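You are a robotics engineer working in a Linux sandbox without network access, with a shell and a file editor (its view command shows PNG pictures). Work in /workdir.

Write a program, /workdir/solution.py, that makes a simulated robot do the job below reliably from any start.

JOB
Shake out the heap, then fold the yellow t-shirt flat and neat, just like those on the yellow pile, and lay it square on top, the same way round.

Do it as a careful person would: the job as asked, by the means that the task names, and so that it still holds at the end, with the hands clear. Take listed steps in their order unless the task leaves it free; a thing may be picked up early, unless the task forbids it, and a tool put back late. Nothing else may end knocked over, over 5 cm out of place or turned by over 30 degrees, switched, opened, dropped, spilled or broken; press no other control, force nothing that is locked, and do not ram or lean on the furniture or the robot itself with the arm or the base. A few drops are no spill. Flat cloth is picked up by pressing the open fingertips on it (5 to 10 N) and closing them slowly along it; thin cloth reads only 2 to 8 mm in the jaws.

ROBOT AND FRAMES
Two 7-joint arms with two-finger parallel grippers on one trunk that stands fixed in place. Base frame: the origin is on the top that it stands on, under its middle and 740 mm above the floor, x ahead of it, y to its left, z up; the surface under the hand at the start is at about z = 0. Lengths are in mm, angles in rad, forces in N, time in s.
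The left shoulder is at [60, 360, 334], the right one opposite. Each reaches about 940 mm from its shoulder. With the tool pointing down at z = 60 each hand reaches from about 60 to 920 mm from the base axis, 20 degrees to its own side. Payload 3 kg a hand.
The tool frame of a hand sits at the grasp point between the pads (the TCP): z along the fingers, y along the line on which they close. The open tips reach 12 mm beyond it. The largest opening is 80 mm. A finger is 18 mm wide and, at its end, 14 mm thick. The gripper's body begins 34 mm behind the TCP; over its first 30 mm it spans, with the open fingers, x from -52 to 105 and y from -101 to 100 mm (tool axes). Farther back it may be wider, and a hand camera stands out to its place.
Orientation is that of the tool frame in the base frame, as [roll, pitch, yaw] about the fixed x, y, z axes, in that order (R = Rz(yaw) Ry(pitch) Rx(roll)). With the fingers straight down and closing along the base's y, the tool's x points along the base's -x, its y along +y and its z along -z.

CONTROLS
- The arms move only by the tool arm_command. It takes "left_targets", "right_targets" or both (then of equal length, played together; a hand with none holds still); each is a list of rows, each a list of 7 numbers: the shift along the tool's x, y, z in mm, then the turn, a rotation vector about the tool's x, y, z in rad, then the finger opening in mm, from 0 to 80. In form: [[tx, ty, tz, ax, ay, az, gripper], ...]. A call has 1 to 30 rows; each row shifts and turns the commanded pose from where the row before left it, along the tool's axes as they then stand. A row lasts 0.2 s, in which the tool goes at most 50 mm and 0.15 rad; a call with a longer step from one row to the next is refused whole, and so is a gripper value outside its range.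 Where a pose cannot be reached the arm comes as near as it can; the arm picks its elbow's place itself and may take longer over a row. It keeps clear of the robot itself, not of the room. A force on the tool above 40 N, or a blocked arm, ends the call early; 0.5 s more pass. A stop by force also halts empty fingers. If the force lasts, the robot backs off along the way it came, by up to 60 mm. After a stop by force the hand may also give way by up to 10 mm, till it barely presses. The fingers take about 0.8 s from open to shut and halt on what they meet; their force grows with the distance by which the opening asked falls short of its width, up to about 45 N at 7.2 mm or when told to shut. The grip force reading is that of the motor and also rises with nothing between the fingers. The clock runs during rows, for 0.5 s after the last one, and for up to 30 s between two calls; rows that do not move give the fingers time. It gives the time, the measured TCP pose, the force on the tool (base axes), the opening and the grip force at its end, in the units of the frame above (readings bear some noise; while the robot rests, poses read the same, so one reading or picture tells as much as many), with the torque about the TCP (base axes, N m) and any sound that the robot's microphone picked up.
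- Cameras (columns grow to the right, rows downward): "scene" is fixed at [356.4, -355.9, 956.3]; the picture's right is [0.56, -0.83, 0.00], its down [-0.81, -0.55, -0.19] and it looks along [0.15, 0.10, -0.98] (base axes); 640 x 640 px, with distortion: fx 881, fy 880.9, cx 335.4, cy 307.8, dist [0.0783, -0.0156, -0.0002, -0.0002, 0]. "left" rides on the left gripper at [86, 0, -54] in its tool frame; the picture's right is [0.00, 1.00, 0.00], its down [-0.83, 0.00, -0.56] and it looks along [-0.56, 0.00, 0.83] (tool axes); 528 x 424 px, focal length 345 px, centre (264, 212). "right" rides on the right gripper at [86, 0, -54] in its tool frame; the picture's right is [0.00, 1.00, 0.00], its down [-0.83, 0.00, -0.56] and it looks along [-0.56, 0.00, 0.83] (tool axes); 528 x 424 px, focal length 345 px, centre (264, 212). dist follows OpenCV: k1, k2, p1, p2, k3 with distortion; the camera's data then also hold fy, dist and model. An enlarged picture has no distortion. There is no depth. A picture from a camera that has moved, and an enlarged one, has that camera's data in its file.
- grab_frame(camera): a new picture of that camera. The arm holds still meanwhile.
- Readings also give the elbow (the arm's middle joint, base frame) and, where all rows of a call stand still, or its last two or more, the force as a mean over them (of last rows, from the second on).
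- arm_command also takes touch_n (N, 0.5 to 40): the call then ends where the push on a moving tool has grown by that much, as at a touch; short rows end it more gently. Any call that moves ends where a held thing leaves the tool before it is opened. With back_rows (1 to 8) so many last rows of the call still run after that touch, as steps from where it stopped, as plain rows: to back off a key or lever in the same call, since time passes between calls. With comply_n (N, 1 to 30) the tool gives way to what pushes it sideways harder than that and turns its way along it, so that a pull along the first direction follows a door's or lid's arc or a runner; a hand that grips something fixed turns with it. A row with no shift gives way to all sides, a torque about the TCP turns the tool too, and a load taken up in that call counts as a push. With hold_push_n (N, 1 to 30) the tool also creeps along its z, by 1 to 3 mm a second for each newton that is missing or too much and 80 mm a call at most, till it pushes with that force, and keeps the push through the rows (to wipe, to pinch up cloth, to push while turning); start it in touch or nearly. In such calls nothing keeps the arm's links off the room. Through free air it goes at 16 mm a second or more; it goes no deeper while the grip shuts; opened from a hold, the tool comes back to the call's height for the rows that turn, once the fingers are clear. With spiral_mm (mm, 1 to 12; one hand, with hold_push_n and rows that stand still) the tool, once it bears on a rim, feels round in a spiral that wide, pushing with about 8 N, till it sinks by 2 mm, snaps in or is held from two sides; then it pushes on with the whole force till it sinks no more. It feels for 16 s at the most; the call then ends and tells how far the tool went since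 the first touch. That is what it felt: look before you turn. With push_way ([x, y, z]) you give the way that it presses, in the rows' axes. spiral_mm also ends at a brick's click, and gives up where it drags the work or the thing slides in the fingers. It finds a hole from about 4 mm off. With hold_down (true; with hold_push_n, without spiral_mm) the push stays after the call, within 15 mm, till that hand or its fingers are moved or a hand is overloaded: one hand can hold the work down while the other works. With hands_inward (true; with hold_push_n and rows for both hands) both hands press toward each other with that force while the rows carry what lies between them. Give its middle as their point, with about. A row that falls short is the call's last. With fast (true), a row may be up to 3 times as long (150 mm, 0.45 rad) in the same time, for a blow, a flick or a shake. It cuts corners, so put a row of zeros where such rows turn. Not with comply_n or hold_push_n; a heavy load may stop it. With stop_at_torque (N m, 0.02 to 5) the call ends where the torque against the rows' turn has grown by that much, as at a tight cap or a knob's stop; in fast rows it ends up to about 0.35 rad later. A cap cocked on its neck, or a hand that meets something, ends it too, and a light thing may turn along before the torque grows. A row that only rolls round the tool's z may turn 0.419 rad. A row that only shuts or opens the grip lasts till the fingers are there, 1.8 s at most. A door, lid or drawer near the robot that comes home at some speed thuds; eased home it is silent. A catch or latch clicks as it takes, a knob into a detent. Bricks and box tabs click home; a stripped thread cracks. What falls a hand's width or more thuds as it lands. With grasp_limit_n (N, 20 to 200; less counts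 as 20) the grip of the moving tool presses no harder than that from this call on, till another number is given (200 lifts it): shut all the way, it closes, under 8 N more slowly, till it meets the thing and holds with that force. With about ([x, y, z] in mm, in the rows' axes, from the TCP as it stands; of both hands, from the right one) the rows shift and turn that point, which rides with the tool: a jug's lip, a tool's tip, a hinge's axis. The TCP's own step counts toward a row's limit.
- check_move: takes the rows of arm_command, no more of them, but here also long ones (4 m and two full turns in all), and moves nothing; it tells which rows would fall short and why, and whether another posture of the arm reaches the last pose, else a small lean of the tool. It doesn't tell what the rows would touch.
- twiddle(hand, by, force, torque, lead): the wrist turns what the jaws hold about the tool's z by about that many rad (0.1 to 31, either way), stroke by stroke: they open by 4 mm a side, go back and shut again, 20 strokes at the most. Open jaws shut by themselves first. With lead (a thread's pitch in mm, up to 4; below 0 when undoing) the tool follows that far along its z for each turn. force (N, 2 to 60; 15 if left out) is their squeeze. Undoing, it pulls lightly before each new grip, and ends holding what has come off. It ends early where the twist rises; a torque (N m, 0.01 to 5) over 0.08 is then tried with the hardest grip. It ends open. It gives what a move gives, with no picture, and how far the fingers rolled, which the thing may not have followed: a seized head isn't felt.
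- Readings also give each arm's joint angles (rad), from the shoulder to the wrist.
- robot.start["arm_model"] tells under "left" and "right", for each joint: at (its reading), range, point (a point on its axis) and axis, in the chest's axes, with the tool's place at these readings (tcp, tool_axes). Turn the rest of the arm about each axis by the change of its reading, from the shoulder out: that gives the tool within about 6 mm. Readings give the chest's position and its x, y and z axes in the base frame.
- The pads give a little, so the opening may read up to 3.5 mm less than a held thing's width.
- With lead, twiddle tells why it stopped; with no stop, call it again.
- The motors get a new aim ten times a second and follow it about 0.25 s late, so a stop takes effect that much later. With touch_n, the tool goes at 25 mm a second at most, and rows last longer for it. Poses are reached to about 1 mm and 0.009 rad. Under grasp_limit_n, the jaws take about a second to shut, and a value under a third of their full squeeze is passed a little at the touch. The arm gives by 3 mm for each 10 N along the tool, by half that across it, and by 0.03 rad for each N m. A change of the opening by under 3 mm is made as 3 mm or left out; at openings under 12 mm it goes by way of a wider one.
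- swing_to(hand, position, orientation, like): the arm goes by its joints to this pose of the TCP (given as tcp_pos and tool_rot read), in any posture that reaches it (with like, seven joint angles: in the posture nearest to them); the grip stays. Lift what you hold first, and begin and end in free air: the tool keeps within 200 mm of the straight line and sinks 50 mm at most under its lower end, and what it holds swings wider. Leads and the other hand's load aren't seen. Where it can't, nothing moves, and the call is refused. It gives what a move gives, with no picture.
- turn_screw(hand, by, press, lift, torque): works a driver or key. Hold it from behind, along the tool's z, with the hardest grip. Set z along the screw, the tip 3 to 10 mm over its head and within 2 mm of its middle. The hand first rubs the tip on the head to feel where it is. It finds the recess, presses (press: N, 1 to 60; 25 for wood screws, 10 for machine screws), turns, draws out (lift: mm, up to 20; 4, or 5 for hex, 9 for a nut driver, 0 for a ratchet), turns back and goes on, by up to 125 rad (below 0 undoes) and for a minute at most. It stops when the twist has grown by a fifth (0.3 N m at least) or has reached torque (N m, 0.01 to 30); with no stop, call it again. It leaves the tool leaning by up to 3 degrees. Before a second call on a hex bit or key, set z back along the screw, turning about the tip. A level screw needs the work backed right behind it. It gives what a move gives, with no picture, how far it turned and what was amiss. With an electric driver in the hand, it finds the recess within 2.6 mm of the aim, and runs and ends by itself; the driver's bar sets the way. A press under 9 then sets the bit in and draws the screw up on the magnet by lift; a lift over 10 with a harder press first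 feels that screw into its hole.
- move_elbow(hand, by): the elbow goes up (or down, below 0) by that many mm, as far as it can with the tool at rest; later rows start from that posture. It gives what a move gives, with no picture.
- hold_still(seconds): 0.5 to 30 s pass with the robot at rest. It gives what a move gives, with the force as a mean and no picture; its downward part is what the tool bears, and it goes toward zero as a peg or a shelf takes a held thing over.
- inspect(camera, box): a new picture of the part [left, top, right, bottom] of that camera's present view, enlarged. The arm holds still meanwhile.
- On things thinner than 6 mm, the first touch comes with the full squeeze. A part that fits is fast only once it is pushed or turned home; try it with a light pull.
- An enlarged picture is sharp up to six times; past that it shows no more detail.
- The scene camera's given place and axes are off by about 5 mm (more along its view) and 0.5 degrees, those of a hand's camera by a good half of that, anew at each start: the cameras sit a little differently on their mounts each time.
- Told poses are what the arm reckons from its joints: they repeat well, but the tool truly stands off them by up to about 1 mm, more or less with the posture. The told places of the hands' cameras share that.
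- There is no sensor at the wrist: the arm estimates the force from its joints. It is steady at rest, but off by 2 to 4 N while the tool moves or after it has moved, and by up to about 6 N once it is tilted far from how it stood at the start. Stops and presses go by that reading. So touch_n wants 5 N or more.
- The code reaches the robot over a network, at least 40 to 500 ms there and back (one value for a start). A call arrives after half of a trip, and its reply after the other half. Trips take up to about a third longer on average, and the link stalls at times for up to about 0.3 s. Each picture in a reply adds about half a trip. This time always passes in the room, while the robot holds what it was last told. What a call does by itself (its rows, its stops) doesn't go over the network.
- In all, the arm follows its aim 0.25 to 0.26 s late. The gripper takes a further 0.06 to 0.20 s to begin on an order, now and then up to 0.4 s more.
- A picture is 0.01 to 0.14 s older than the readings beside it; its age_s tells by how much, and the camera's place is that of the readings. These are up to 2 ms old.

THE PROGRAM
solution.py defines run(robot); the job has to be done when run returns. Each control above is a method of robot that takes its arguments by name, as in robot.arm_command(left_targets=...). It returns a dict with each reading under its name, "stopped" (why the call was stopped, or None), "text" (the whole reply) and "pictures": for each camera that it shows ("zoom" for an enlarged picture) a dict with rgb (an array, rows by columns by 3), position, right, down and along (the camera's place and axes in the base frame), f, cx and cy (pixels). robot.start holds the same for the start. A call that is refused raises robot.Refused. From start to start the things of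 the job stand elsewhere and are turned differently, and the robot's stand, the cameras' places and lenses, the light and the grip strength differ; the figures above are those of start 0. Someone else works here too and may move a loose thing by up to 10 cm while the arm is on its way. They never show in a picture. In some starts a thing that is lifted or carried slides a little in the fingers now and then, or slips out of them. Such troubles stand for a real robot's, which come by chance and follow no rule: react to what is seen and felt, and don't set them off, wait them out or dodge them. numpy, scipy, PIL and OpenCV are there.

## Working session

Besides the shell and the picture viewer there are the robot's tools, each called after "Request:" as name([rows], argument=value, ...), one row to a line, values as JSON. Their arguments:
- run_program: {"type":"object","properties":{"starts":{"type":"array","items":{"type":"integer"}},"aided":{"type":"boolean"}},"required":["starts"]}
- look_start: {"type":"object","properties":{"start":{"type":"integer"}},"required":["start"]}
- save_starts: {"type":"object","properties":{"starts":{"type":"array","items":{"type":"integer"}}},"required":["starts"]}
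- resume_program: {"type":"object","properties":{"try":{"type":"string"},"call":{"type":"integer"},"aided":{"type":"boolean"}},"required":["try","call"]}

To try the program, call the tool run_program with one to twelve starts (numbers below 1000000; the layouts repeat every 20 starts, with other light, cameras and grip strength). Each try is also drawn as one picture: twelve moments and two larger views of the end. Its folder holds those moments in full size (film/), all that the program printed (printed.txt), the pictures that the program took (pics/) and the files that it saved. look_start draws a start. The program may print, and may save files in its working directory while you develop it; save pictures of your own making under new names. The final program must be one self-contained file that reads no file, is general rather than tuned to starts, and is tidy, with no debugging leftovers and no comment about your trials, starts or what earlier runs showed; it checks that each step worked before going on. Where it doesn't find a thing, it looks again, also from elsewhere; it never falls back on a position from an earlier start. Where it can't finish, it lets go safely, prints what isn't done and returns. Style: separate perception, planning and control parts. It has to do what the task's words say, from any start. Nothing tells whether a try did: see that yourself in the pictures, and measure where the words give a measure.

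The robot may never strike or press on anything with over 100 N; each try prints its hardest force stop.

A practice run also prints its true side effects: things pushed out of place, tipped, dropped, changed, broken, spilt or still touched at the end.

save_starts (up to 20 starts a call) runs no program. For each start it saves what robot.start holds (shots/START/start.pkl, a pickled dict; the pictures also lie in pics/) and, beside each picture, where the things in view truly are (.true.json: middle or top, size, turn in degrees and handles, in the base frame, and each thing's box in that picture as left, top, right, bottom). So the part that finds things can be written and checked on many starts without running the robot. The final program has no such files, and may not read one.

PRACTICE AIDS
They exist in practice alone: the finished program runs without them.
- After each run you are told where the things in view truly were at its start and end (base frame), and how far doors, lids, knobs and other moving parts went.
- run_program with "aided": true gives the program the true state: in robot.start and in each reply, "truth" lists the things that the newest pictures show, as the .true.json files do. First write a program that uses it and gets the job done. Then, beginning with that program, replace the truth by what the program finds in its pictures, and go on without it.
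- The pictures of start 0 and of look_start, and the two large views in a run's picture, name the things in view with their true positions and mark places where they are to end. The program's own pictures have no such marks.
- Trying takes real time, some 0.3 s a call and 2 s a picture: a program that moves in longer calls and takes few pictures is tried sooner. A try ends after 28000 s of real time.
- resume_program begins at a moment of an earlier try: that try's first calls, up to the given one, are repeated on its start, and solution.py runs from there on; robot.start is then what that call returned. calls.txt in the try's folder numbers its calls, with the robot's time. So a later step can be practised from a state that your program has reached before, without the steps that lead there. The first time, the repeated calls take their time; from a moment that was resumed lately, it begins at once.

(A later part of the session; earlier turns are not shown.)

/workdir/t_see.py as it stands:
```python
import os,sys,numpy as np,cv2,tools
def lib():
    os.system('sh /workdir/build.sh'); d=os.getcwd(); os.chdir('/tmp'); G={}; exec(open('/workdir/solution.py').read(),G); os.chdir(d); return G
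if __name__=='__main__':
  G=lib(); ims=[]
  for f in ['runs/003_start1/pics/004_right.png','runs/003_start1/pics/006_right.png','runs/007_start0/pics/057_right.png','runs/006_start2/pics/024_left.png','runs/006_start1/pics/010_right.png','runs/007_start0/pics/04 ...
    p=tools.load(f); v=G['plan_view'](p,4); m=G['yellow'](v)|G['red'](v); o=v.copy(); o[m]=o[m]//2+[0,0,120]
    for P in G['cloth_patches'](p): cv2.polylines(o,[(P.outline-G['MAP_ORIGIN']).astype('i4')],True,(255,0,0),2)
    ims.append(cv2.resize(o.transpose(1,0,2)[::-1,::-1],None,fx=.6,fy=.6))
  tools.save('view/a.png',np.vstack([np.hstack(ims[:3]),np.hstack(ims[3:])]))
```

Request:
run_program(starts=[40,41,42,43,44,45,46,47,48,49,50,51], aided=true)

```text
start 40: the program ran to its end; ended at 542 s after 171 calls; force stops 0; side effects: none; picture: runs/020_start40/film.png
truly, at the start (base frame, mm): yellow t-shirt middle [333.0, -354.0, 35.0], its own corners (two of the hem, then the upper outer ends) [[377.0, -362.0, 1.0], [327.0, -382.0, 2.0], [218.0, -364.0, 1.0], [373.0, -297.0, 1.0]], the middle of its top edge [304.0, -354.0, 56.0], 18% lying open; caddy leaflet middle [624.0, 35.0, 133.0], turned -90.0 degrees; folded yellow t-shirt middle [192.0, -587.0, 31.0], turned -97.0 degrees; folded yellow t-shirt middle [201.0, -590.0, 10.0], turned -99.0 degrees; checked cloth middle [545.0, -604.0, 18.0], its own corners [[558.0, -573.0, 1.0], [454.0, -569.0, 37.0], [487.0, -541.0, 25.0], [600.0, -737.0, 6.0]], 30% lying open
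truly, at the end (base frame, mm): yellow t-shirt middle [400.0, -249.0, 18.0], its own corners (two of the hem, then the upper outer ends) [[473.0, -247.0, 15.0], [571.0, -419.0, 2.0], [345.0, -212.0, 12.0], [306.0, -142.0, 1.0]], the middle of its top edge [333.0, -97.0, 2.0], 35% lying open; checked cloth middle [545.0, -604.0, 18.0], its own corners [[558.0, -573.0, 1.0], [454.0, -569.0, 37.0], [487.0, -541.0, 25.0], [600.0, -737.0, 6.0]], 30% lying open; caddy leaflet middle [624.0, 35.0, 133.0], turned -90.0 degrees
Not done: the shirt does not lie folded and square on the pile.

start 41: the program ran to its end; ended at 552 s after 176 calls; force stops 0; side effects: none; picture: runs/020_start41/film.png
truly, at the start (base frame, mm): yellow t-shirt middle [307.0, -355.0, 35.0], its own corners (two of the hem, then the upper outer ends) [[263.0, -348.0, 1.0], [313.0, -328.0, 2.0], [423.0, -345.0, 1.0], [268.0, -413.0, 1.0]], the middle of its top edge [337.0, -355.0, 56.0], 18% lying open; caddy leaflet middle [624.0, 35.0, 133.0], turned -90.0 degrees; checked cloth middle [545.0, -604.0, 18.0], its own corners [[558.0, -573.0, 1.0], [454.0, -569.0, 37.0], [487.0, -541.0, 25.0], [600.0, -737.0, 6.0]], 30% lying open; folded yellow t-shirt middle [241.0, -606.0, 31.0], turned -86.0 degrees; folded yellow t-shirt middle [254.0, -600.0, 10.0], turned -89.0 degrees
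truly, at the end (base frame, mm): yellow t-shirt middle [323.0, -184.0, 5.0], its own corners (two of the hem, then the upper outer ends) [[530.0, -313.0, 13.0], [425.0, -352.0, 6.0], [269.0, -62.0, 6.0], [439.0, -17.0, 1.0]], the middle of its top edge [196.0, -38.0, 2.0], 70% lying open; folded yellow t-shirt middle [241.0, -606.0, 31.0], turned -86.0 degrees; folded yellow t-shirt middle [254.0, -600.0, 10.0], turned -89.0 degrees; checked cloth middle [545.0, -604.0, 18.0], its own corners [[558.0, -573.0, 1.0], [454.0, -569.0, 37.0], [487.0, -541.0, 25.0], [600.0, -737.0, 6.0]], 30% lying open
Not done: the shirt does not lie folded and square on the pile.

start 42: the program ran to its end; ended at 529 s after 185 calls; force stops 0; side effects: none; picture: runs/020_start42/film.png
truly, at the start (base frame, mm): yellow t-shirt middle [311.0, -352.0, 32.0], its own corners (two of the hem, then the upper outer ends) [[315.0, -431.0, 1.0], [306.0, -359.0, 1.0], [409.0, -303.0, 1.0], [234.0, -407.0, 1.0]], the middle of its top edge [333.0, -268.0, 5.0], 20% lying open; caddy leaflet middle [624.0, 35.0, 133.0], turned -90.0 degrees; checked cloth middle [545.0, -605.0, 18.0], its own corners [[558.0, -573.0, 1.0], [453.0, -569.0, 37.0], [486.0, -541.0, 25.0], [600.0, -737.0, 6.0]], 30% lying open; folded yellow t-shirt middle [252.0, -580.0, 31.0], turned -83.0 degrees; folded yellow t-shirt middle [263.0, -571.0, 10.0], turned -86.0 degrees
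truly, at the end (base frame, mm): yellow t-shirt middle [265.0, -173.0, 11.0], its own corners (two of the hem, then the upper outer ends) [[162.0, -104.0, 18.0], [272.0, -342.0, 19.0], [287.0, -129.0, 16.0], [390.0, 19.0, 4.0]], the middle of its top edge [228.0, -54.0, 4.0], 39% lying open; folded yellow t-shirt middle [252.0, -580.0, 31.0], turned -83.0 degrees; folded yellow t-shirt middle [263.0, -571.0, 10.0], turned -86.0 degrees; caddy leaflet middle [624.0, 35.0, 133.0], turned -90.0 degrees
Not done: the shirt does not lie folded and square on the pile.

start 43: the program ran to its end; ended at 537 s after 183 calls; force stops 0; side effects: none; picture: runs/020_start43/film.png
truly, at the start (base frame, mm): yellow t-shirt middle [329.0, -358.0, 32.0], its own corners (two of the hem, then the upper outer ends) [[325.0, -279.0, 1.0], [334.0, -351.0, 1.0], [231.0, -407.0, 1.0], [406.0, -303.0, 1.0]], the middle of its top edge [307.0, -442.0, 5.0], 20% lying open; caddy leaflet middle [624.0, 35.0, 133.0], turned -90.0 degrees; checked cloth middle [545.0, -604.0, 18.0], its own corners [[558.0, -573.0, 1.0], [454.0, -569.0, 37.0], [487.0, -541.0, 25.0], [600.0, -737.0, 6.0]], 30% lying open; folded yellow t-shirt middle [220.0, -592.0, 31.0], turned -90.0 degrees; folded yellow t-shirt middle [230.0, -589.0, 10.0], turned -92.0 degrees
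truly, at the end (base frame, mm): yellow t-shirt middle [388.0, -255.0, 16.0], its own corners (two of the hem, then the upper outer ends) [[547.0, -441.0, 2.0], [471.0, -335.0, 2.0], [207.0, -146.0, 1.0], [376.0, -238.0, 1.0]], the middle of its top edge [338.0, -149.0, 3.0], 41% lying open; checked cloth middle [545.0, -604.0, 18.0], its own corners [[558.0, -573.0, 1.0], [454.0, -569.0, 37.0], [487.0, -541.0, 25.0], [600.0, -737.0, 6.0]], 30% lying open; caddy leaflet middle [624.0, 35.0, 133.0], turned -90.0 degrees
Not done: the shirt does not lie folded and square on the pile.

start 44: the program ran to its end; ended at 526 s after 167 calls; force stops 0; side effects: none; picture: runs/020_start44/film.png
truly, at the start (base frame, mm): yellow t-shirt middle [333.0, -354.0, 35.0], its own corners (two of the hem, then the upper outer ends) [[377.0, -362.0, 1.0], [327.0, -382.0, 2.0], [218.0, -364.0, 1.0], [373.0, -297.0, 1.0]], the middle of its top edge [304.0, -354.0, 56.0], 18% lying open; caddy leaflet middle [624.0, 35.0, 133.0], turned -90.0 degrees; checked cloth middle [545.0, -604.0, 18.0], its own corners [[558.0, -573.0, 1.0], [454.0, -569.0, 37.0], [487.0, -541.0, 25.0], [600.0, -737.0, 6.0]], 30% lying open
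truly, at the end (base frame, mm): yellow t-shirt middle [276.0, -181.0, 11.0], its own corners (two of the hem, then the upper outer ends) [[453.0, -237.0, 2.0], [403.0, -289.0, 8.0], [366.0, -171.0, 9.0], [243.0, -35.0, 10.0]], the middle of its top edge [185.0, -56.0, 2.0], 48% lying open; oil dropper middle [75.0, 70.0, 39.0], turned -90.0 degrees; nozzle tube middle [10.0, 99.0, 30.0], turned -90.0 degrees; needle case middle [75.0, 135.0, 35.0], turned -90.0 degrees; checked cloth middle [545.0, -604.0, 18.0], its own corners [[558.0, -573.0, 1.0], [454.0, -569.0, 37.0], [487.0, -541.0, 25.0], [600.0, -737.0, 6.0]], 30% lying open
Not done: the shirt does not lie folded and square on the pile.

start 45: the program ran to its end; ended at 555 s after 172 calls; force stops 0; side effects: none; picture: runs/020_start45/film.png
truly, at the start (base frame, mm): yellow t-shirt middle [307.0, -355.0, 35.0], its own corners (two of the hem, then the upper outer ends) [[263.0, -348.0, 1.0], [313.0, -328.0, 2.0], [423.0, -345.0, 1.0], [268.0, -413.0, 1.0]], the middle of its top edge [337.0, -355.0, 56.0], 18% lying open; caddy leaflet middle [624.0, 35.0, 133.0], turned -90.0 degrees; folded yellow t-shirt middle [251.0, -597.0, 31.0], turned -90.0 degrees; checked cloth middle [545.0, -604.0, 18.0], its own corners [[558.0, -573.0, 1.0], [454.0, -569.0, 37.0], [487.0, -541.0, 25.0], [600.0, -737.0, 6.0]], 30% lying open; folded yellow t-shirt middle [261.0, -594.0, 10.0], turned -93.0 degrees; teal caddy middle [245.0, 135.0, 13.0], turned -90.0 degrees
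truly, at the end (base frame, mm): yellow t-shirt middle [319.0, -186.0, 8.0], its own corners (two of the hem, then the upper outer ends) [[391.0, -391.0, 7.0], [495.0, -292.0, 24.0], [440.0, -50.0, 1.0], [263.0, -72.0, 36.0]], the middle of its top edge [188.0, -63.0, 5.0], 61% lying open; folded yellow t-shirt middle [251.0, -597.0, 31.0], turned -90.0 degrees; folded yellow t-shirt middle [261.0, -594.0, 10.0], turned -93.0 degrees; checked cloth middle [545.0, -604.0, 18.0], its own corners [[558.0, -573.0, 1.0], [454.0, -569.0, 37.0], [487.0, -541.0, 25.0], [600.0, -737.0, 6.0]], 30% lying open
Not done: the shirt does not lie folded and square on the pile.

start 46: the program ran to its end; ended at 539 s after 188 calls; force stops 1, the hardest at 40 N; side effects: none; picture: runs/020_start46/film.png
truly, at the start (base frame, mm): yellow t-shirt middle [311.0, -352.0, 32.0], its own corners (two of the hem, then the upper outer ends) [[316.0, -431.0, 1.0], [307.0, -359.0, 1.0], [409.0, -302.0, 1.0], [234.0, -407.0, 1.0]], the middle of its top edge [333.0, -268.0, 5.0], 20% lying open; caddy leaflet middle [624.0, 35.0, 133.0], turned -90.0 degrees; checked cloth middle [545.0, -604.0, 18.0], its own corners [[558.0, -573.0, 1.0], [454.0, -569.0, 37.0], [487.0, -541.0, 25.0], [600.0, -737.0, 6.0]], 30% lying open; folded yellow t-shirt middle [220.0, -582.0, 31.0], turned -87.0 degrees; folded yellow t-shirt middle [231.0, -576.0, 10.0], turned -89.0 degrees
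truly, at the end (base frame, mm): yellow t-shirt middle [445.0, -241.0, 19.0], its own corners (two of the hem, then the upper outer ends) [[564.0, -375.0, 15.0], [488.0, -283.0, 46.0], [396.0, -96.0, 34.0], [326.0, -279.0, 1.0]], the middle of its top edge [371.0, -192.0, 8.0], 38% lying open; checked cloth middle [545.0, -604.0, 18.0], its own corners [[558.0, -573.0, 1.0], [454.0, -569.0, 37.0], [487.0, -541.0, 25.0], [600.0, -737.0, 6.0]], 30% lying open; caddy leaflet middle [624.0, 35.0, 133.0], turned -90.0 degrees
Not done: the shirt does not lie folded and square on the pile.

start 47: the program ran to its end; ended at 529 s after 165 calls; force stops 1, the hardest at 40 N; side effects: none; picture: runs/020_start47/film.png
truly, at the start (base frame, mm): yellow t-shirt middle [329.0, -358.0, 32.0], its own corners (two of the hem, then the upper outer ends) [[325.0, -279.0, 1.0], [334.0, -351.0, 1.0], [231.0, -407.0, 1.0], [406.0, -303.0, 1.0]], the middle of its top edge [307.0, -442.0, 5.0], 20% lying open; caddy leaflet middle [624.0, 35.0, 133.0], turned -90.0 degrees; checked cloth middle [545.0, -604.0, 18.0], its own corners [[558.0, -573.0, 1.0], [454.0, -569.0, 37.0], [487.0, -541.0, 25.0], [600.0, -737.0, 6.0]], 30% lying open; folded yellow t-shirt middle [193.0, -580.0, 31.0], turned -100.0 degrees; folded yellow t-shirt middle [203.0, -582.0, 10.0], turned -103.0 degrees
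truly, at the end (base frame, mm): yellow t-shirt middle [405.0, -240.0, 15.0], its own corners (two of the hem, then the upper outer ends) [[401.0, -255.0, 8.0], [574.0, -444.0, 4.0], [448.0, -237.0, 1.0], [324.0, -147.0, 1.0]], the middle of its top edge [373.0, -82.0, 2.0], 40% lying open; checked cloth middle [545.0, -604.0, 18.0], its own corners [[558.0, -573.0, 1.0], [454.0, -569.0, 37.0], [487.0, -541.0, 25.0], [600.0, -737.0, 6.0]], 30% lying open; caddy leaflet middle [624.0, 35.0, 133.0], turned -90.0 degrees
Not done: the shirt does not lie folded and square on the pile.

start 48: the program ran to its end; ended at 540 s after 176 calls; force stops 0; side effects: none; picture: runs/020_start48/film.png
truly, at the start (base frame, mm): yellow t-shirt middle [311.0, -352.0, 32.0], its own corners (two of the hem, then the upper outer ends) [[316.0, -431.0, 1.0], [307.0, -359.0, 1.0], [409.0, -302.0, 1.0], [234.0, -407.0, 1.0]], the middle of its top edge [333.0, -268.0, 5.0], 20% lying open; caddy leaflet middle [624.0, 35.0, 133.0], turned -90.0 degrees; checked cloth middle [545.0, -604.0, 18.0], its own corners [[558.0, -573.0, 1.0], [454.0, -569.0, 37.0], [487.0, -541.0, 25.0], [600.0, -737.0, 6.0]], 30% lying open
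truly, at the end (base frame, mm): yellow t-shirt middle [394.0, -236.0, 16.0], its own corners (two of the hem, then the upper outer ends) [[578.0, -432.0, 6.0], [467.0, -213.0, 2.0], [303.0, -31.0, 18.0], [452.0, -218.0, 1.0]], the middle of its top edge [304.0, -168.0, 2.0], 36% lying open; checked cloth middle [545.0, -604.0, 18.0], its own corners [[558.0, -573.0, 1.0], [454.0, -569.0, 37.0], [487.0, -541.0, 25.0], [600.0, -737.0, 6.0]], 30% lying open; caddy leaflet middle [624.0, 35.0, 133.0], turned -90.0 degrees
Not done: the shirt does not lie folded and square on the pile.

start 49: the program ran to its end; ended at 528 s after 162 calls; force stops 1, the hardest at 40 N; side effects: none; picture: runs/020_start49/film.png
truly, at the start (base frame, mm): yellow t-shirt middle [329.0, -358.0, 32.0], its own corners (two of the hem, then the upper outer ends) [[325.0, -279.0, 1.0], [334.0, -351.0, 1.0], [231.0, -407.0, 1.0], [406.0, -303.0, 1.0]], the middle of its top edge [307.0, -442.0, 5.0], 20% lying open; caddy leaflet middle [624.0, 35.0, 133.0], turned -90.0 degrees; checked cloth middle [545.0, -604.0, 18.0], its own corners [[558.0, -573.0, 1.0], [454.0, -569.0, 37.0], [487.0, -541.0, 25.0], [600.0, -737.0, 6.0]], 30% lying open; teal caddy middle [245.0, 135.0, 13.0], turned -90.0 degrees
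truly, at the end (base frame, mm): yellow t-shirt middle [312.0, -210.0, 6.0], its own corners (two of the hem, then the upper outer ends) [[315.0, -446.0, 30.0], [436.0, -289.0, 1.0], [440.0, -21.0, 5.0], [283.0, -132.0, 13.0]], the middle of its top edge [190.0, -62.0, 2.0], 68% lying open; folded yellow t-shirt middle [219.0, -573.0, 31.0], turned -98.0 degrees; oil dropper middle [75.0, 70.0, 39.0], turned -90.0 degrees; folded yellow t-shirt middle [229.0, -576.0, 10.0], turned -101.0 degrees; nozzle tube middle [10.0, 99.0, 30.0], turned -90.0 degrees; needle case middle [75.0, 135.0, 35.0], turned -90.0 degrees; checked cloth middle [545.0, -604.0, 18.0], its own corners [[558.0, -573.0, 1.0], [454.0, -569.0, 37.0], [487.0, -541.0, 25.0], [600.0, -737.0, 6.0]], 30% lying open
Not done: the shirt does not lie folded and square on the pile.

start 50: the program ran to its end; ended at 535 s after 182 calls; force stops 0; side effects: none; picture: runs/020_start50/film.png
truly, at the start (base frame, mm): yellow t-shirt middle [329.0, -358.0, 32.0], its own corners (two of the hem, then the upper outer ends) [[325.0, -279.0, 1.0], [334.0, -351.0, 1.0], [231.0, -407.0, 1.0], [406.0, -303.0, 1.0]], the middle of its top edge [307.0, -442.0, 5.0], 20% lying open; caddy leaflet middle [624.0, 35.0, 133.0], turned -90.0 degrees; teal caddy middle [245.0, 135.0, 13.0], turned -90.0 degrees; checked cloth middle [545.0, -604.0, 18.0], its own corners [[558.0, -573.0, 1.0], [454.0, -569.0, 37.0], [487.0, -541.0, 25.0], [600.0, -737.0, 6.0]], 30% lying open; folded yellow t-shirt middle [135.0, -583.0, 31.0], turned -91.0 degrees; folded yellow t-shirt middle [145.0, -581.0, 10.0], turned -93.0 degrees
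truly, at the end (base frame, mm): yellow t-shirt middle [506.0, -299.0, 17.0], its own corners (two of the hem, then the upper outer ends) [[368.0, -156.0, 22.0], [447.0, -158.0, 7.0], [498.0, -325.0, 32.0], [492.0, -370.0, 1.0]], the middle of its top edge [560.0, -400.0, 24.0], 34% lying open; checked cloth middle [545.0, -604.0, 18.0], its own corners [[558.0, -573.0, 1.0], [454.0, -569.0, 37.0], [487.0, -541.0, 25.0], [600.0, -737.0, 6.0]], 30% lying open; caddy leaflet middle [624.0, 35.0, 133.0], turned -90.0 degrees
Not done: the shirt does not lie folded and square on the pile.

start 51: the program ran to its end; ended at 540 s after 180 calls; force stops 0; side effects: none; picture: runs/020_start51/film.png
truly, at the start (base frame, mm): yellow t-shirt middle [311.0, -352.0, 32.0], its own corners (two of the hem, then the upper outer ends) [[316.0, -431.0, 1.0], [307.0, -359.0, 1.0], [409.0, -302.0, 1.0], [234.0, -407.0, 1.0]], the middle of its top edge [333.0, -268.0, 5.0], 20% lying open; caddy leaflet middle [624.0, 35.0, 133.0], turned -90.0 degrees; folded yellow t-shirt middle [230.0, -600.0, 31.0], turned -94.0 degrees; folded yellow t-shirt middle [240.0, -600.0, 10.0], turned -96.0 degrees; checked cloth middle [545.0, -604.0, 18.0], its own corners [[558.0, -573.0, 1.0], [454.0, -569.0, 37.0], [487.0, -541.0, 25.0], [600.0, -737.0, 6.0]], 30% lying open
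truly, at the end (base frame, mm): yellow t-shirt middle [386.0, -258.0, 16.0], its own corners (two of the hem, then the upper outer ends) [[581.0, -441.0, 9.0], [383.0, -331.0, 1.0], [328.0, -111.0, 8.0], [368.0, -151.0, 30.0]], the middle of its top edge [326.0, -124.0, 13.0], 35% lying open; checked cloth middle [545.0, -604.0, 18.0], its own corners [[558.0, -573.0, 1.0], [454.0, -569.0, 37.0], [487.0, -541.0, 25.0], [600.0, -737.0, 6.0]], 30% lying open; caddy leaflet middle [624.0, 35.0, 133.0], turned -90.0 degrees
Not done: the shirt does not lie folded and square on the pile.
```

```bash
cd /workdir; cat summ.py | head -40; for s in 40 41 42 43 44 45 46 47 48 49 50 51; do echo "== $s"; grep -E "^(STEP|SETBACK|flaws|taut|diag|EXC|packet|stacked)" runs/020_start$s/log.txt | sed 's/STEP //' | cut -c1-110 | awk '{ if ($1=="flaws"||$1=="SETBACK"||$1=="packet"||$1=="stacked") printf "\n   %s\n",$0; else if ($1=="diag") printf "[d%s q%s %s] ",$2,$(NF-1),$NF; else printf "%s ",$0}'; echo; done | head -330
```

```text
import sys,re,glob
run=sys.argv[1]; ks=sys.argv[2:] or sorted((d.split('start')[-1] for d in glob.glob(f'runs/{run}_start*')),key=int)
for k in ks:
    out=[]
    for l in open(f'runs/{run}_start{k}/log.txt'):
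        w=l.split()
        if l.startswith('look'): out.append({'heap':'H','cone':'c','diag':'d','line':'L','strip':'S','packet':'P','turned':'T','stacked':'X'}.get(w[1],w[1]))
        elif l.startswith('fit'): out[-1]+=w[-1][2:]
        elif l.startswith('flaws'): out[-1]+='/%.1f'%float(w[-1])
        elif l.startswith('neckline'): out[-1]+='u' if int(w[1])>57 or int(w[3])>100 else ''
        elif l.startswith('packet'): out[-1]+='(%s x %s o%s f%s)'%(w[5],w[6],w[8],w[10])
        elif l.startswith('stacked'): out[-1]+=''.join(x+' ' for x in w[1:])
        elif l.startswith('SETBACK'): out.append('!<'+' '.join(w[1:])[:52]+'>')
        elif l.startswith('EXC'): out.append('EXC')
    print(k+':',' '.join(out))
== 40
begin shake_out stretch_out stretch_out stretch_out stretch_out open_out [d-1 q0.33 0.47] [d1 q0.89 0.87] stretch_out open_out [d-1 q0.86 0.86] taut 386 fold_sides 
   flaws False [0.32 0.66 0.40 0.55 4.13 0.11] 4.13
taut 402 fold_sides 
   flaws True [0.61 1.22 0.08 0.33 0.51 0.24] 1.09
taut 403 fold_sides 
   flaws False [0.43 0.84 0.44 0.38 0.31 0.34] 0.68
taut 401 fold_sides 
   flaws True [0.28 1.09 0.37 0.45 0.57 0.18] 0.80
fold_in_half 
   packet [323 -199] 127 size 423 164 out 15.74 full 1.01
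turn_face_up 
   packet [261 -119] 134 size 217 182 out 10.28 full 0.94
stack 
   packet [410 -236] 25 size 231 216 out 29 full 0.96

   SETBACK the packet is not neat
begin shake_out stretch_out open_out [d-1 q0.30 0.00] [d1 q0.30 0.73] 
== 41
begin shake_out stretch_out stretch_out open_out [d-1 q0.44 0.60] [d1 q0.29 0.00] stretch_out open_out [d-1 q0.50 0.28] [d1 q0.58 0.45] stretch_out open_out [d-1 q0.85 0.89] taut 359 fold_sides 
   flaws False [4.32 0.30 6.01 1.19 2.38 2.10] 6.01
taut 349 fold_sides 
   flaws True [0.96 0.55 0.86 0.51 0.09 0.94] 0.86
fold_in_half 
   packet [329 -208] 131 size 426 190 out 7.73 full 0.97
turn_face_up 
   packet [261 -130] 133 size 212 199 out 4.08 full 0.94
stack 
   packet [391 -251] 36 size 229 234 out 17.67 full 0.91

   SETBACK the packet is not neat
begin shake_out stretch_out open_out [d-1 q0.86 0.91] taut 404 fold_sides 
   flaws True [0.65 0.26 1.48 0.33 3.17 1.19] 3.17
taut 401 fold_sides 
   flaws False [0.71 0.36 0.23 0.71 1.09 0.75] 0.98
taut 405 
== 42
begin shake_out stretch_out open_out [d-1 q0.35 0.47] [d1 q0.78 0.69] stretch_out open_out [d-1 q0.91 0.92] taut 399 fold_sides 
   flaws False [2.13 0.84 2.18 0.28 1.02 0.11] 2.18
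taut 407 fold_sides 
   flaws True [0.50 0.75 0.14 0.64 0.40 0.25] 0.67
fold_in_half 
   packet [309 -192] 127 size 429 174 out 7.46 full 0.98
turn_face_up 
   packet [252 -114] 125 size 223 179 out 5.61 full 0.96
stack 
   packet [392 -241] 28 size 233 212 out 15.22 full 0.92
inspect 
   SETBACK the packet's front does not show
begin shake_out lift_off_pile stretch_out stretch_out stretch_out open_out [d-1 q0.46 0.05] [d1 q0.65 0.50] stretch_out open_out [d-1 q0.80 0.94] taut 312 fold_sides 
   SETBACK the shirt does not lie flat
begin 
== 43
begin shake_out stretch_out stretch_out stretch_out open_out [d-1 q0.39 0.34] [d1 q0.36 0.57] stretch_out open_out [d-1 q0.70 0.80] taut 407 fold_sides 
   flaws False [4.08 0.21 7.73 0.44 1.25 1.50] 7.73
taut 328 fold_sides 
   flaws True [1.02 0.37 0.29 1.86 2.80 0.41] 2.50
taut 404 fold_sides 
   flaws False [0.38 0.29 0.30 0.34 1.20 0.22] 0.97
taut 404 fold_sides 
   flaws True [0.54 0.47 0.69 0.13 0.99 0.36] 0.72
fold_in_half 
   packet [307 -202] 125 size 430 173 out 16.45 full 1.00

   SETBACK no room for the arms
begin shake_out stretch_out open_out [d-1 q0.45 0.76] [d1 q0.27 0.60] stretch_out open_out [d-1 q0.62 0.90] taut 375 fold_sides 
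   SETBACK the shirt's edge is not where it should be
begin shake_out 
== 44
begin shake_out stretch_out stretch_out open_out [d-1 q0.37 0.28] [d1 q0.56 0.88] stretch_out stretch_out open_out [d-1 q0.70 0.86] taut 373 fold_sides 
   flaws False [2.12 0.37 1.13 1.26 1.51 0.43] 2.12
taut 407 fold_sides 
   flaws True [0.66 1.00 0.49 0.42 0.42 0.35] 0.89
fold_in_half 
   packet [311 -181] 129 size 425 178 out 8.90 full 0.99

   SETBACK the left hand fell short
begin shake_out stretch_out open_out [d-1 q0.74 0.71] taut 403 fold_sides 
   flaws False [0.98 0.33 0.96 0.50 1.70 0.68] 1.70
taut 405 fold_sides 
   flaws True [3.39 0.35 4.69 0.62 1.91 0.46] 4.19
taut 406 fold_sides 
   flaws False [1.24 1.05 0.40 1.53 6.98 0.56] 5.63
taut 406 fold_sides 
   flaws True [3.53 0.32 1.19 0.30 12.88 0.91] 9.47
taut 406 
== 45
begin shake_out stretch_out open_out [d-1 q0.37 0.60] [d1 q0.75 0.83] stretch_out open_out [d-1 q0.82 0.80] taut 400 fold_sides 
   flaws False [0.76 1.14 0.39 0.57 4.12 0.70] 4.12
taut 406 fold_sides 
   flaws True [0.61 0.69 0.37 0.18 0.07 0.10] 0.61
fold_in_half 
   packet [318 -201] 130 size 433 180 out 8.45 full 0.97
turn_face_up 
   packet [248 -121] 130 size 224 197 out 3.17 full 0.92
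stack 
   packet [402 -237] 28 size 240 223 out 10.23 full 0.91

   SETBACK the packet is not neat
begin shake_out stretch_out stretch_out stretch_out open_out [d-1 q0.46 0.02] [d1 q0.60 0.41] stretch_out open_out [d-1 q0.79 0.87] taut 397 fold_sides 
   flaws True [2.36 0.34 2.41 0.33 2.69 0.32] 2.69
taut 407 
== 46
begin shake_out stretch_out open_out [d-1 q0.34 0.45] [d1 q0.68 0.82] stretch_out open_out [d-1 q0.33 0.00] [d1 q0.22 0.00] stretch_out open_out [d-1 q0.72 0.96] taut 394 fold_sides 
   flaws True [0.58 0.72 0.31 0.67 4.19 0.54] 4.19
taut 402 fold_sides 
   flaws False [0.62 0.80 0.67 0.17 0.74 0.31] 0.71
taut 407 fold_sides 
   flaws True [0.48 0.86 0.36 0.44 1.12 0.52] 0.90
fold_in_half 
   packet [323 -203] 128 size 430 189 out 6.41 full 0.96

   SETBACK stopped in row 16 (left hand): the arm was blocked (arm near the other arm); the commanded pose is now
begin shake_out stretch_out open_out [d-1 q0.36 0.37] [d1 q0.46 0.82] stretch_out open_out [d-1 q0.48 0.75] [d1 q0.39 0.68] stretch_out stretch_out stretch_out stretch_out 
== 47
begin shake_out stretch_out stretch_out open_out [d-1 q0.87 0.86] taut 396 fold_sides 
   flaws True [0.29 0.92 0.39 0.48 4.74 0.34] 4.74
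taut 403 fold_sides 
   flaws False [0.41 1.11 0.37 0.26 0.63 0.61] 1.00
taut 404 fold_sides 
   flaws True [0.55 1.44 0.66 0.34 1.21 0.43] 1.16
taut 405 fold_sides 
   flaws False [0.51 1.51 0.75 0.28 1.18 1.29] 1.11
taut 406 fold_sides 
   flaws True [0.39 2.09 0.73 0.68 0.80 1.01] 1.41
taut 406 fold_sides 
   flaws False [0.71 1.35 1.03 0.59 0.23 2.15] 1.34
taut 399 fold_sides 
   flaws True [1.14 1.78 0.69 0.46 1.32 2.49] 1.45
taut 404 fold_sides 
   flaws False [0.73 2.10 0.56 0.50 0.69 2.07] 1.14
stretch_out open_out [d-1 q0.35 0.22] [d1 q0.24 0.00] stretch_out stretch_out open_out [d-1 q0.37 0.51] [d1 q0.89 0.79] 
== 48
begin shake_out stretch_out open_out [d-1 q0.34 0.43] [d1 q0.82 0.84] stretch_out stretch_out open_out [d-1 q0.38 0.45] [d1 q0.62 0.83] stretch_out open_out [d-1 q0.70 0.87] taut 406 fold_sides 
   flaws False [0.57 0.43 0.71 0.38 3.85 0.53] 3.85
taut 397 fold_sides 
   flaws True [0.82 1.04 0.41 0.26 0.10 0.60] 0.93
fold_in_half 
   packet [314 -188] 129 size 431 158 out 9.58 full 1.00

   SETBACK the sides are not folded straight
begin shake_out stretch_out stretch_out stretch_out stretch_out stretch_out stretch_out open_out [d-1 q0.44 0.43] [d1 q0.38 0.39] 
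== 49
begin shake_out stretch_out open_out [d-1 q0.33 0.41] [d1 q0.90 0.77] stretch_out open_out [d-1 q0.68 0.85] taut 400 fold_sides 
   flaws True [0.62 0.38 0.76 0.44 4.52 0.87] 4.52
taut 405 fold_sides 
   flaws False [0.73 0.37 0.14 0.17 0.40 1.05] 0.93
taut 406 fold_sides 
   flaws True [0.93 0.87 0.47 0.13 0.53 1.22] 0.98
fold_in_half 
   packet [309 -186] 125 size 433 160 out 15.01 full 1.01

   SETBACK the sides are not folded straight
begin shake_out stretch_out open_out [d-1 q0.32 0.00] [d1 q0.50 0.73] stretch_out stretch_out open_out [d-1 q0.25 0.59] [d1 q0.50 0.43] stretch_out open_out [d-1 q0.83 0.78] taut 393 
== 50
begin shake_out stretch_out open_out [d-1 q0.35 0.29] [d1 q0.85 0.81] stretch_out open_out [d-1 q0.60 0.84] [d1 q0.40 0.61] stretch_out open_out [d-1 q0.45 0.03] [d1 q0.60 0.60] stretch_out open_out [d-1 q0.38 0.01] [d1 q0.61 0.54] stretch_out open_out [d-1 q0.45 0.78] [d1 q0.43 0.64] stretch_out open_out [d-1 q0.66 0.93] taut 407 fold_sides 
   flaws False [0.35 1.12 0.30 0.34 3.63 0.41] 3.63
taut 407 fold_sides 
   flaws True [0.96 0.86 0.71 0.55 0.35 0.04] 0.86
fold_in_half 
   packet [325 -204] 129 size 435 186 out 10.55 full 0.97

   SETBACK stopped in row 14 (left hand): the arm was blocked (arm near the other arm); the commanded pose is now
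begin shake_out stretch_out stretch_out 
== 51
begin shake_out stretch_out open_out [d-1 q0.34 0.44] [d1 q0.83 0.83] stretch_out open_out [d-1 q0.80 0.82] taut 388 fold_sides 
   flaws False [2.33 0.25 2.97 0.44 0.61 0.26] 2.97
taut 404 fold_sides 
   flaws True [1.09 1.52 2.16 0.48 0.98 1.63] 1.93
taut 404 fold_sides 
   flaws False [1.46 1.00 0.50 0.90 2.15 1.03] 1.73
taut 405 fold_sides 
   flaws True [3.59 0.43 6.06 0.22 5.73 0.75] 4.45
taut 405 fold_sides 
   SETBACK the shirt does not lie flat
begin shake_out stretch_out open_out [d-1 q0.53 0.32] [d1 q0.61 0.47] stretch_out open_out [d-1 q0.50 0.77] [d1 q0.45 0.78] stretch_out open_out [d-1 q0.53 0.70] [d1 q0.43 0.68] stretch_out open_out [d-1 q0.49 0.85] [d1 q0.46 0.63] 
```

```bash
cd /workdir; cat ov.py; cat tools.py; python3 ov.py 6 2 020:40,41,42,45:strip,packet,turned:0:1
```

```text
"""ov.py cols scale run:start:name[:index] ...: surveys drawn in the LAY frame"""
import sys,numpy as np,cv2,tools,seq
from t_see import lib
G=lib(); G['note']=lambda *a:None; L=G['LAY']; P=G['FLAT']
def cloth(p): return [q for q in G['cloth_patches'](p,4) if q.inside.mean(0)[1]>-480][0]
def draw(f,s,name,z=4):
    F,A,C={'turned':(G['TURNED'],(-50,270),(-140,140)),'packet':(L,(170,490),(-140,140)),'strip':(L,(-50,480),(-140,150)),'diag':(L,(-110,520),(-290,190)),'cone':(L,(-130,520),(-230,190))}.get(name,(L,(-60,480),(-290,170)))
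    p=tools.load(f); a,c=np.meshgrid(np.arange(A[1],A[0],-s),np.arange(C[0],C[1],s)); xy=F.place(np.dstack([a,c]))
    u,v,_=tools.project(p,np.dstack([xy,np.full(a.shape,z)])); im=cv2.remap(p['rgb'],u.astype('f4'),v.astype('f4'),cv2.INTER_CUBIC)
    im=np.clip(im*(220./np.percentile(im[...,0],97)),0,255).astype('u1')
    px=lambda q:np.column_stack([(A[1]-q[:,0])/s,(q[:,1]-C[0])/s]).round().astype('i4')
    if name=='line':
        sh=G['best_fit'](cloth(p),P,G['FAR_PART'],L,70)
        cv2.polylines(im,[px(L.local(sh.place(P.corners)))],True,(255,0,0),1)
    q=f.split('/'); cv2.putText(im,q[1].split('start')[-1]+':'+q[-1][:3],(3,im.shape[0]-6),0,0.5,(255,0,255),2)
    return im
def sheet(ims,cols):
    h,w=max(i.shape[0] for i in ims),max(i.shape[1] for i in ims); ims=[np.pad(i,((0,h-i.shape[0]),(0,w-i.shape[1]),(0,0))) for i in ims]
    while len(ims)%cols: ims.append(ims[0]*0)
    tools.save('view/a.png',np.vstack([np.hstack(ims[i:i+cols]) for i in range(0,len(ims),cols)]))
if __name__=='__main__':
    cols,s=int(sys.argv[1]),float(sys.argv[2]); ims=[]
    for a in sys.argv[3:]:
        run,ks,names,*i=a.split(':')
        for k in ks.split(','):
            fs=[(n,f) for n,f in seq.looks(f'runs/{run}_start{k}') if n in names.split(',')]
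            ims+=[draw(f,s,n) for n,f in (fs if not i else fs[int(i[0]):int(i[1]) if len(i)>1 and i[1] else None] if len(i)>1 else [fs[int(i[0])]])]
    sheet(ims,cols)
import pickle,cv2,json,numpy as np
def load(path):
    p=json.load(open(path.replace('.png','.json')))
    p={k:(np.array(v) if isinstance(v,list) else v) for k,v in p.items()}
    p['rgb']=cv2.imread(path)[:,:,::-1].copy()
    return p
def project(p,P):
    d=np.asarray(P,float)-p['position']
    z=d@p['along']; x=d@p['right']/z; y=d@p['down']/z
    if 'dist' in p:
        k1,k2,p1,p2,k3=p['dist']; r2=x*x+y*y
        s=1+k1*r2+k2*r2*r2+k3*r2**3
        x,y=x*s+2*p1*x*y+p2*(r2+2*x*x), y*s+p1*(r2+2*y*y)+2*p2*x*y
        z=np.where(r2>1,-1,z)
    return p['cx']+p['f']*x, p['cy']+p.get('fy',p['f'])*y, z
def ortho(p,x0=-100,x1=800,y0=-850,y1=450,z=0,s=1.0):
    xs=np.arange(x1,x0,-s); ys=np.arange(y1,y0,-s)
    X,Y=np.meshgrid(xs,ys,indexing='ij')
    u,v,d=project(p,np.dstack([X,Y,np.full_like(X,z)]))
    h,w=p['rgb'].shape[:2]
    ok=(d>0)&(u>=0)&(u<w-1)&(v>=0)&(v<h-1)
    im=cv2.remap(p['rgb'],u.astype('f4'),v.astype('f4'),cv2.INTER_LINEAR)
    im[~ok]=0
    return im,ok
def grid(im,x1=800,y1=450,s=1.0,step=100):
    im=im.copy();h,w=im.shape[:2]
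    for x in range(-1000,1500,step):
        r=int((x1-x)/s)
        if 0<=r<h: cv2.line(im,(0,r),(w,r),(255,255,255),1) if False else None; cv2.putText(im,str(x),(2,r+4),0,0.45,(255,80,80),1)
        for y in range(-1500,1500,step):
            c=int((y1-y)/s)
            if 0<=r<h and 0<=c<w: cv2.drawMarker(im,(c,r),(255,80,80),cv2.MARKER_CROSS,7,1)
    for y in range(-1500,1500,step):
        c=int((y1-y)/s)
        if 0<=c<w: cv2.putText(im,str(y),(c-15,12),0,0.45,(255,80,80),1)
    return im
def save(n,im): cv2.imwrite(n,im[:,:,::-1])
```

View /workdir/view/a.png

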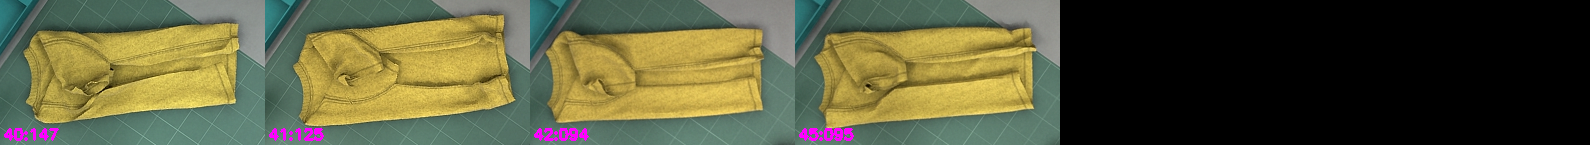

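```bash
cd /workdir; python3 ov.py 3 1 020:40,41,42,45:strip,packet,turned:0:3
```

```text
(no output)
```

View /workdir/view/a.png

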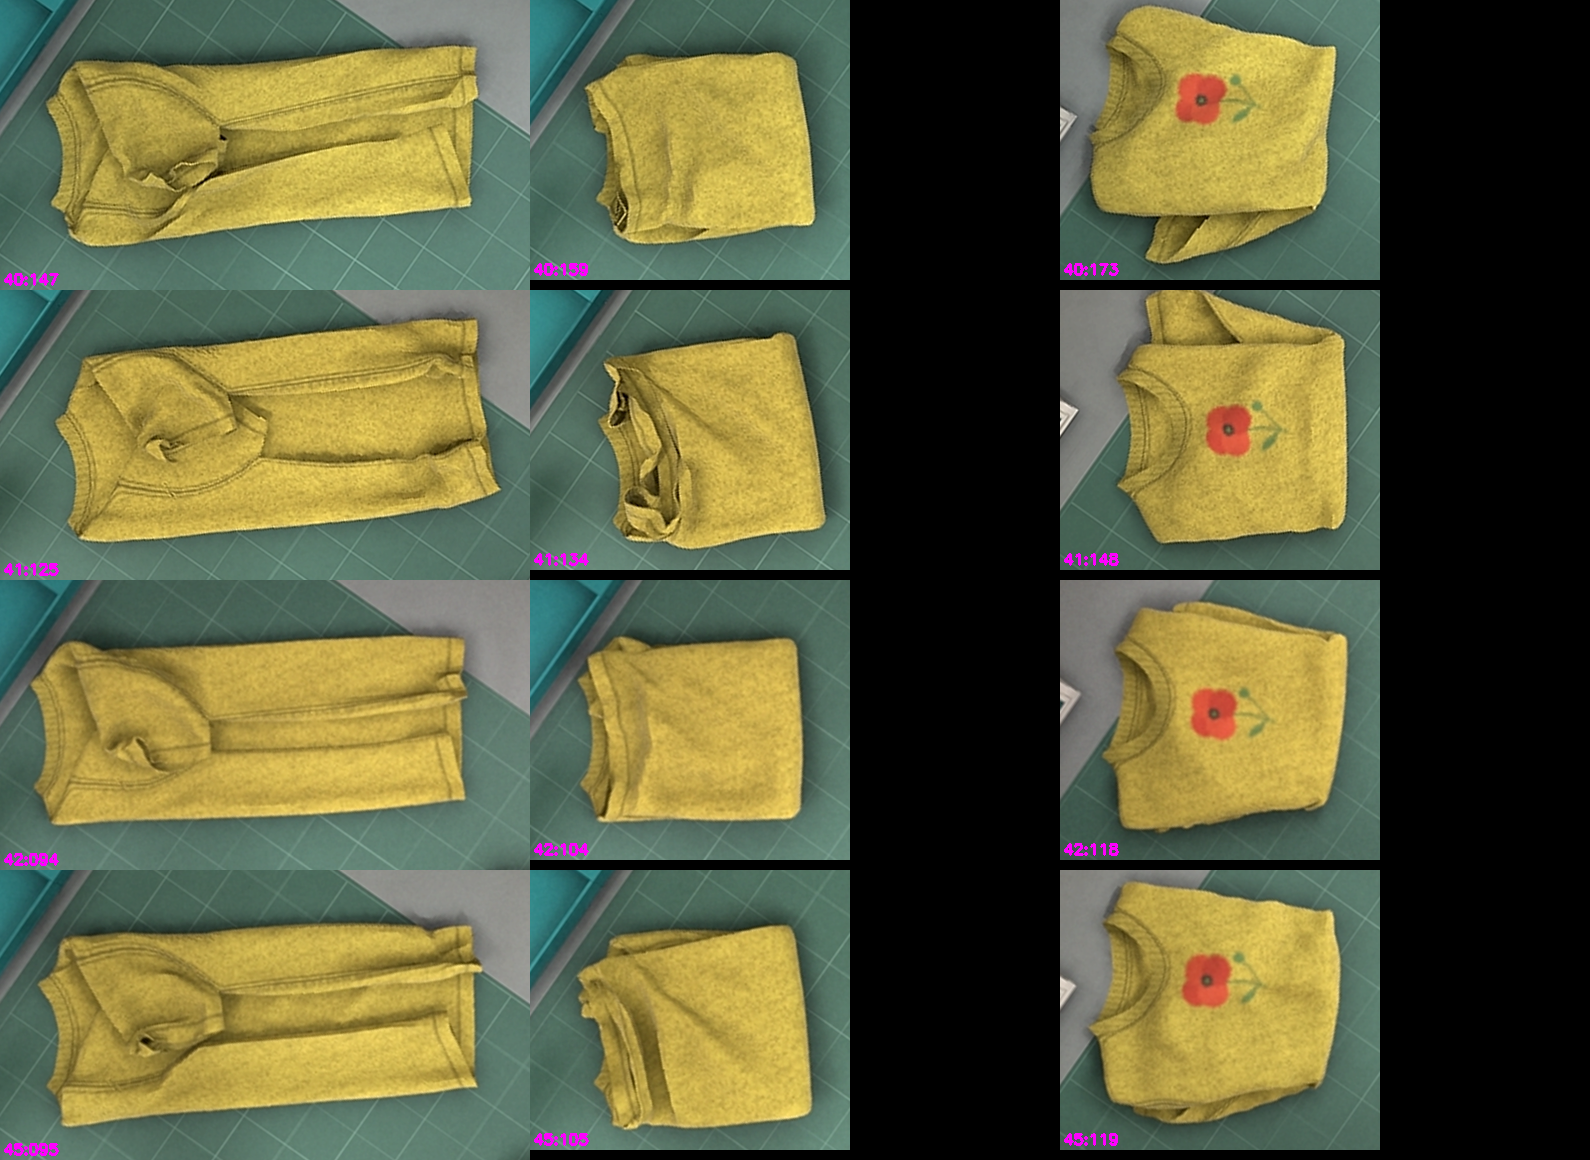

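```bash
cd /workdir; grep -n -A32 "STEP stack" runs/020_start42/log.txt | cut -c1-220; ls runs/020_start42/pics | tail -32 | grep png | tr '\n' ' '; ls runs/020_start42/film
```

```text
173:STEP stack
174-  plan 18 strain [0.00 0.00 0.00 0.17 0.00 0.00 0.57] at 1 lean [10.98 12.78]
175- #84 t=277.4/2052  l[481 229 418] w79.7 F[2, 0, 0] q3=-0.8 e[76 488 634] r[250 -550 380] w80.0 F[0, 2, 2] q3=0.1 e[-23 -292 642] 
176- #85 t=279.8/2056 swing_to l[480 230 420] w79.7 F[0, -1, 1] q3=0.0 e[22 371 658] r[251 -549 380] w80.0 F[0, 2, 2] q3=0.1 e[-23 -292 642] 
177- #86 TRUE right [[392 -111 2.00] [484 -277 13.00] [416 -188 24] [437 -212 11.00]] [488 -189 2.00] 0.31 40 box [[268 -217 7.00] [345 -371 14.00] [528 -279 3.00] [413 -94 23]]
178-pile [[[247 -580] 6.65 0.95] [[386 -272] 27 0.33]]
179-  plan 7 strain [0.00 0.00 0.00 0.00] at 0 lean [0.00]
180- #87 t=282.9/2060  r[430 -240 499] w80.0 F[0, 1, 1] q3=0.5 e[93 -327 657] 
181- #88 t=284.6/2062 swing_to l[480 230 420] w79.7 F[1, -2, 1] q3=0.0 e[21 372 658] r[431 -240 500] w80.0 F[-1, 0, 1] q3=0.1 e[96 -347 658] 
182- #89 TRUE right [[392 -111 2.00] [484 -277 13.00] [416 -188 24] [437 -212 11.00]] [488 -189 2.00] 0.31 40 box [[268 -217 7.00] [345 -371 14.00] [528 -279 3.00] [413 -94 23]]
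183-look turned 45616
184-packet [392 -241] 28 size 233 212 out 15.22 full 0.92
185-flower [11.51 -4.01] 5.44
186-carry plan 0.80 -17 [304 -292 23 -62 33 0.00] [165 -594 71 -68 30 29]
187-grips {right:[304 -292 23 -62 33 0.00]}
188-  plan 10 strain [0.76 0.00 0.00 0.00] at 8 lean [10.27]
189- #90 t=288.4/2070  r[303 -296 28] w60.1 F[-1, 1, 2] q3=0.1 e[204 -355 627] 
190- #91 t=290.0/2088 PUSH r[301 -293 24] w60.1 F[0, 0, 2] q3=0.1 e[210 -353 624] 
191- #92 t=292.4/2110 PUSH r[301 -291 21] w2.3 F[-1, -2, 8] q3=0.1 e[214 -352 622] 
192-  plan 40 strain [0.69 0.00 0.64 0.00] at 0 lean [0.00]
193- #93 t=299.1/2179  r[328 -574 194] w2.3 F[-3, 0, 2] q3=-0.4 e[66 -401 658] 
194- #94 t=302.0/2212  r[165 -593 72] w2.3 F[-1, 0, 2] q3=-0.7 e[117 -471 636] 
195-  plan 5 strain [0.00 0.00 0.61 0.00] at 0 lean [0.21]
196- #95 t=304.0/2229  r[141 -596 166] w26.4 F[-1, 0, 2] q3=-0.7 e[-0.90 -378 654] 
197-STEP inspect
198-  plan 12 strain [0.20 0.00 0.00 0.00] at 2 lean [8.37]
199- #96 t=307.2/2232  r[432 -240 499] w80.0 F[-2, 2, 1] q3=0.4 e[96 -336 658] 
200- #97 TRUE right [[357 -583 43] [388 -601 30] [375 -559 31] [362 -502 21]] [390 -566 58] 0.25 95 box [[169 -566 60] [230 -660 49] [407 -624 43] [358 -452 41]]
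201-  plan 6 strain [0.00 0.00 0.00 0.00] at 0 lean [0.00]
202- #98 t=309.8/2236  r[249 -550 381] w80.0 F[0, 1, 2] q3=-0.1 e[-38 -316 642] 
203- #99 TRUE right [[357 -583 43] [388 -601 30] [375 -559 31] [362 -502 21]] [390 -566 58] 0.25 95 box [[169 -566 60] [230 -660 49] [407 -624 43] [358 -452 41]]
204-look stacked
205-SETBACK the packet's front does not show
118_right.png 127_right.png 130_right.png 138_right.png 140_right.png 142_right.png 144_right.png 147_right.png 157_right.png 166_right.png 175_right.png 184_right.png 193_right.png 202_right.png 213_right.png 222_right.png 00_0s.png
01_29s.png
02_52s.png
03_83s.png
04_115s.png
05_146s.png
06_177s.png
07_230s.png
08_292s.png
09_371s.png
10_442s.png
11_529s.png
```

```bash
cd /workdir; ls runs/020_start42/pics | grep png | tr '\n' ' '; cat mont.py; python3 mont.py 3 528x424 runs/020_start42/pics/{127,130}_right.png runs/020_start42/film/08_292s.png
```

```text
000_left.png 000_right.png 000_scene.png 006_right.png 009_right.png 021_right.png 032_right.png 043_right.png 054_right.png 070_right.png 083_right.png 094_right.png 104_right.png 115_right.png 118_right.png 127_right.png 130_right.png 138_right.png 140_right.png 142_right.png 144_right.png 147_right.png 157_right.png 166_right.png 175_right.png 184_right.png 193_right.png 202_right.png 213_right.png 222_right.png import sys,glob,cv2,numpy as np,os
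def tile(files,cols,size,out,gain=1.25):
    ims=[]
    for f in files:
        im=cv2.imread(f); h,w=im.shape[:2]; k=min(size[0]/w,size[1]/h)
        im=cv2.resize(im,(int(w*k),int(h*k)),interpolation=cv2.INTER_AREA if k<1 else cv2.INTER_CUBIC)
        t=np.zeros((size[1],size[0],3),'u1'); t[:im.shape[0],:im.shape[1]]=np.clip(im*gain,0,255)
        p=f.split('/'); cv2.putText(t,(p[1].split('start')[-1] if len(p)>2 else '')+':'+p[-1][:-4],(3,15),0,0.5,(255,0,255),1 if size[0]<300 else 2)
        ims.append(t)
    while len(ims)%cols: ims.append(np.zeros_like(ims[0]))
    cv2.imwrite(out,np.vstack([np.hstack(ims[i:i+cols]) for i in range(0,len(ims),cols)]))
if __name__=='__main__':
    cols=int(sys.argv[1]); s=[int(x) for x in sys.argv[2].split('x')]; s=s*2 if len(s)==1 else s
    files=[f for f in sys.argv[3:] if '/000_' not in f]
    tile(files,cols,s,'view/a.png'); print(len(files))
3
```

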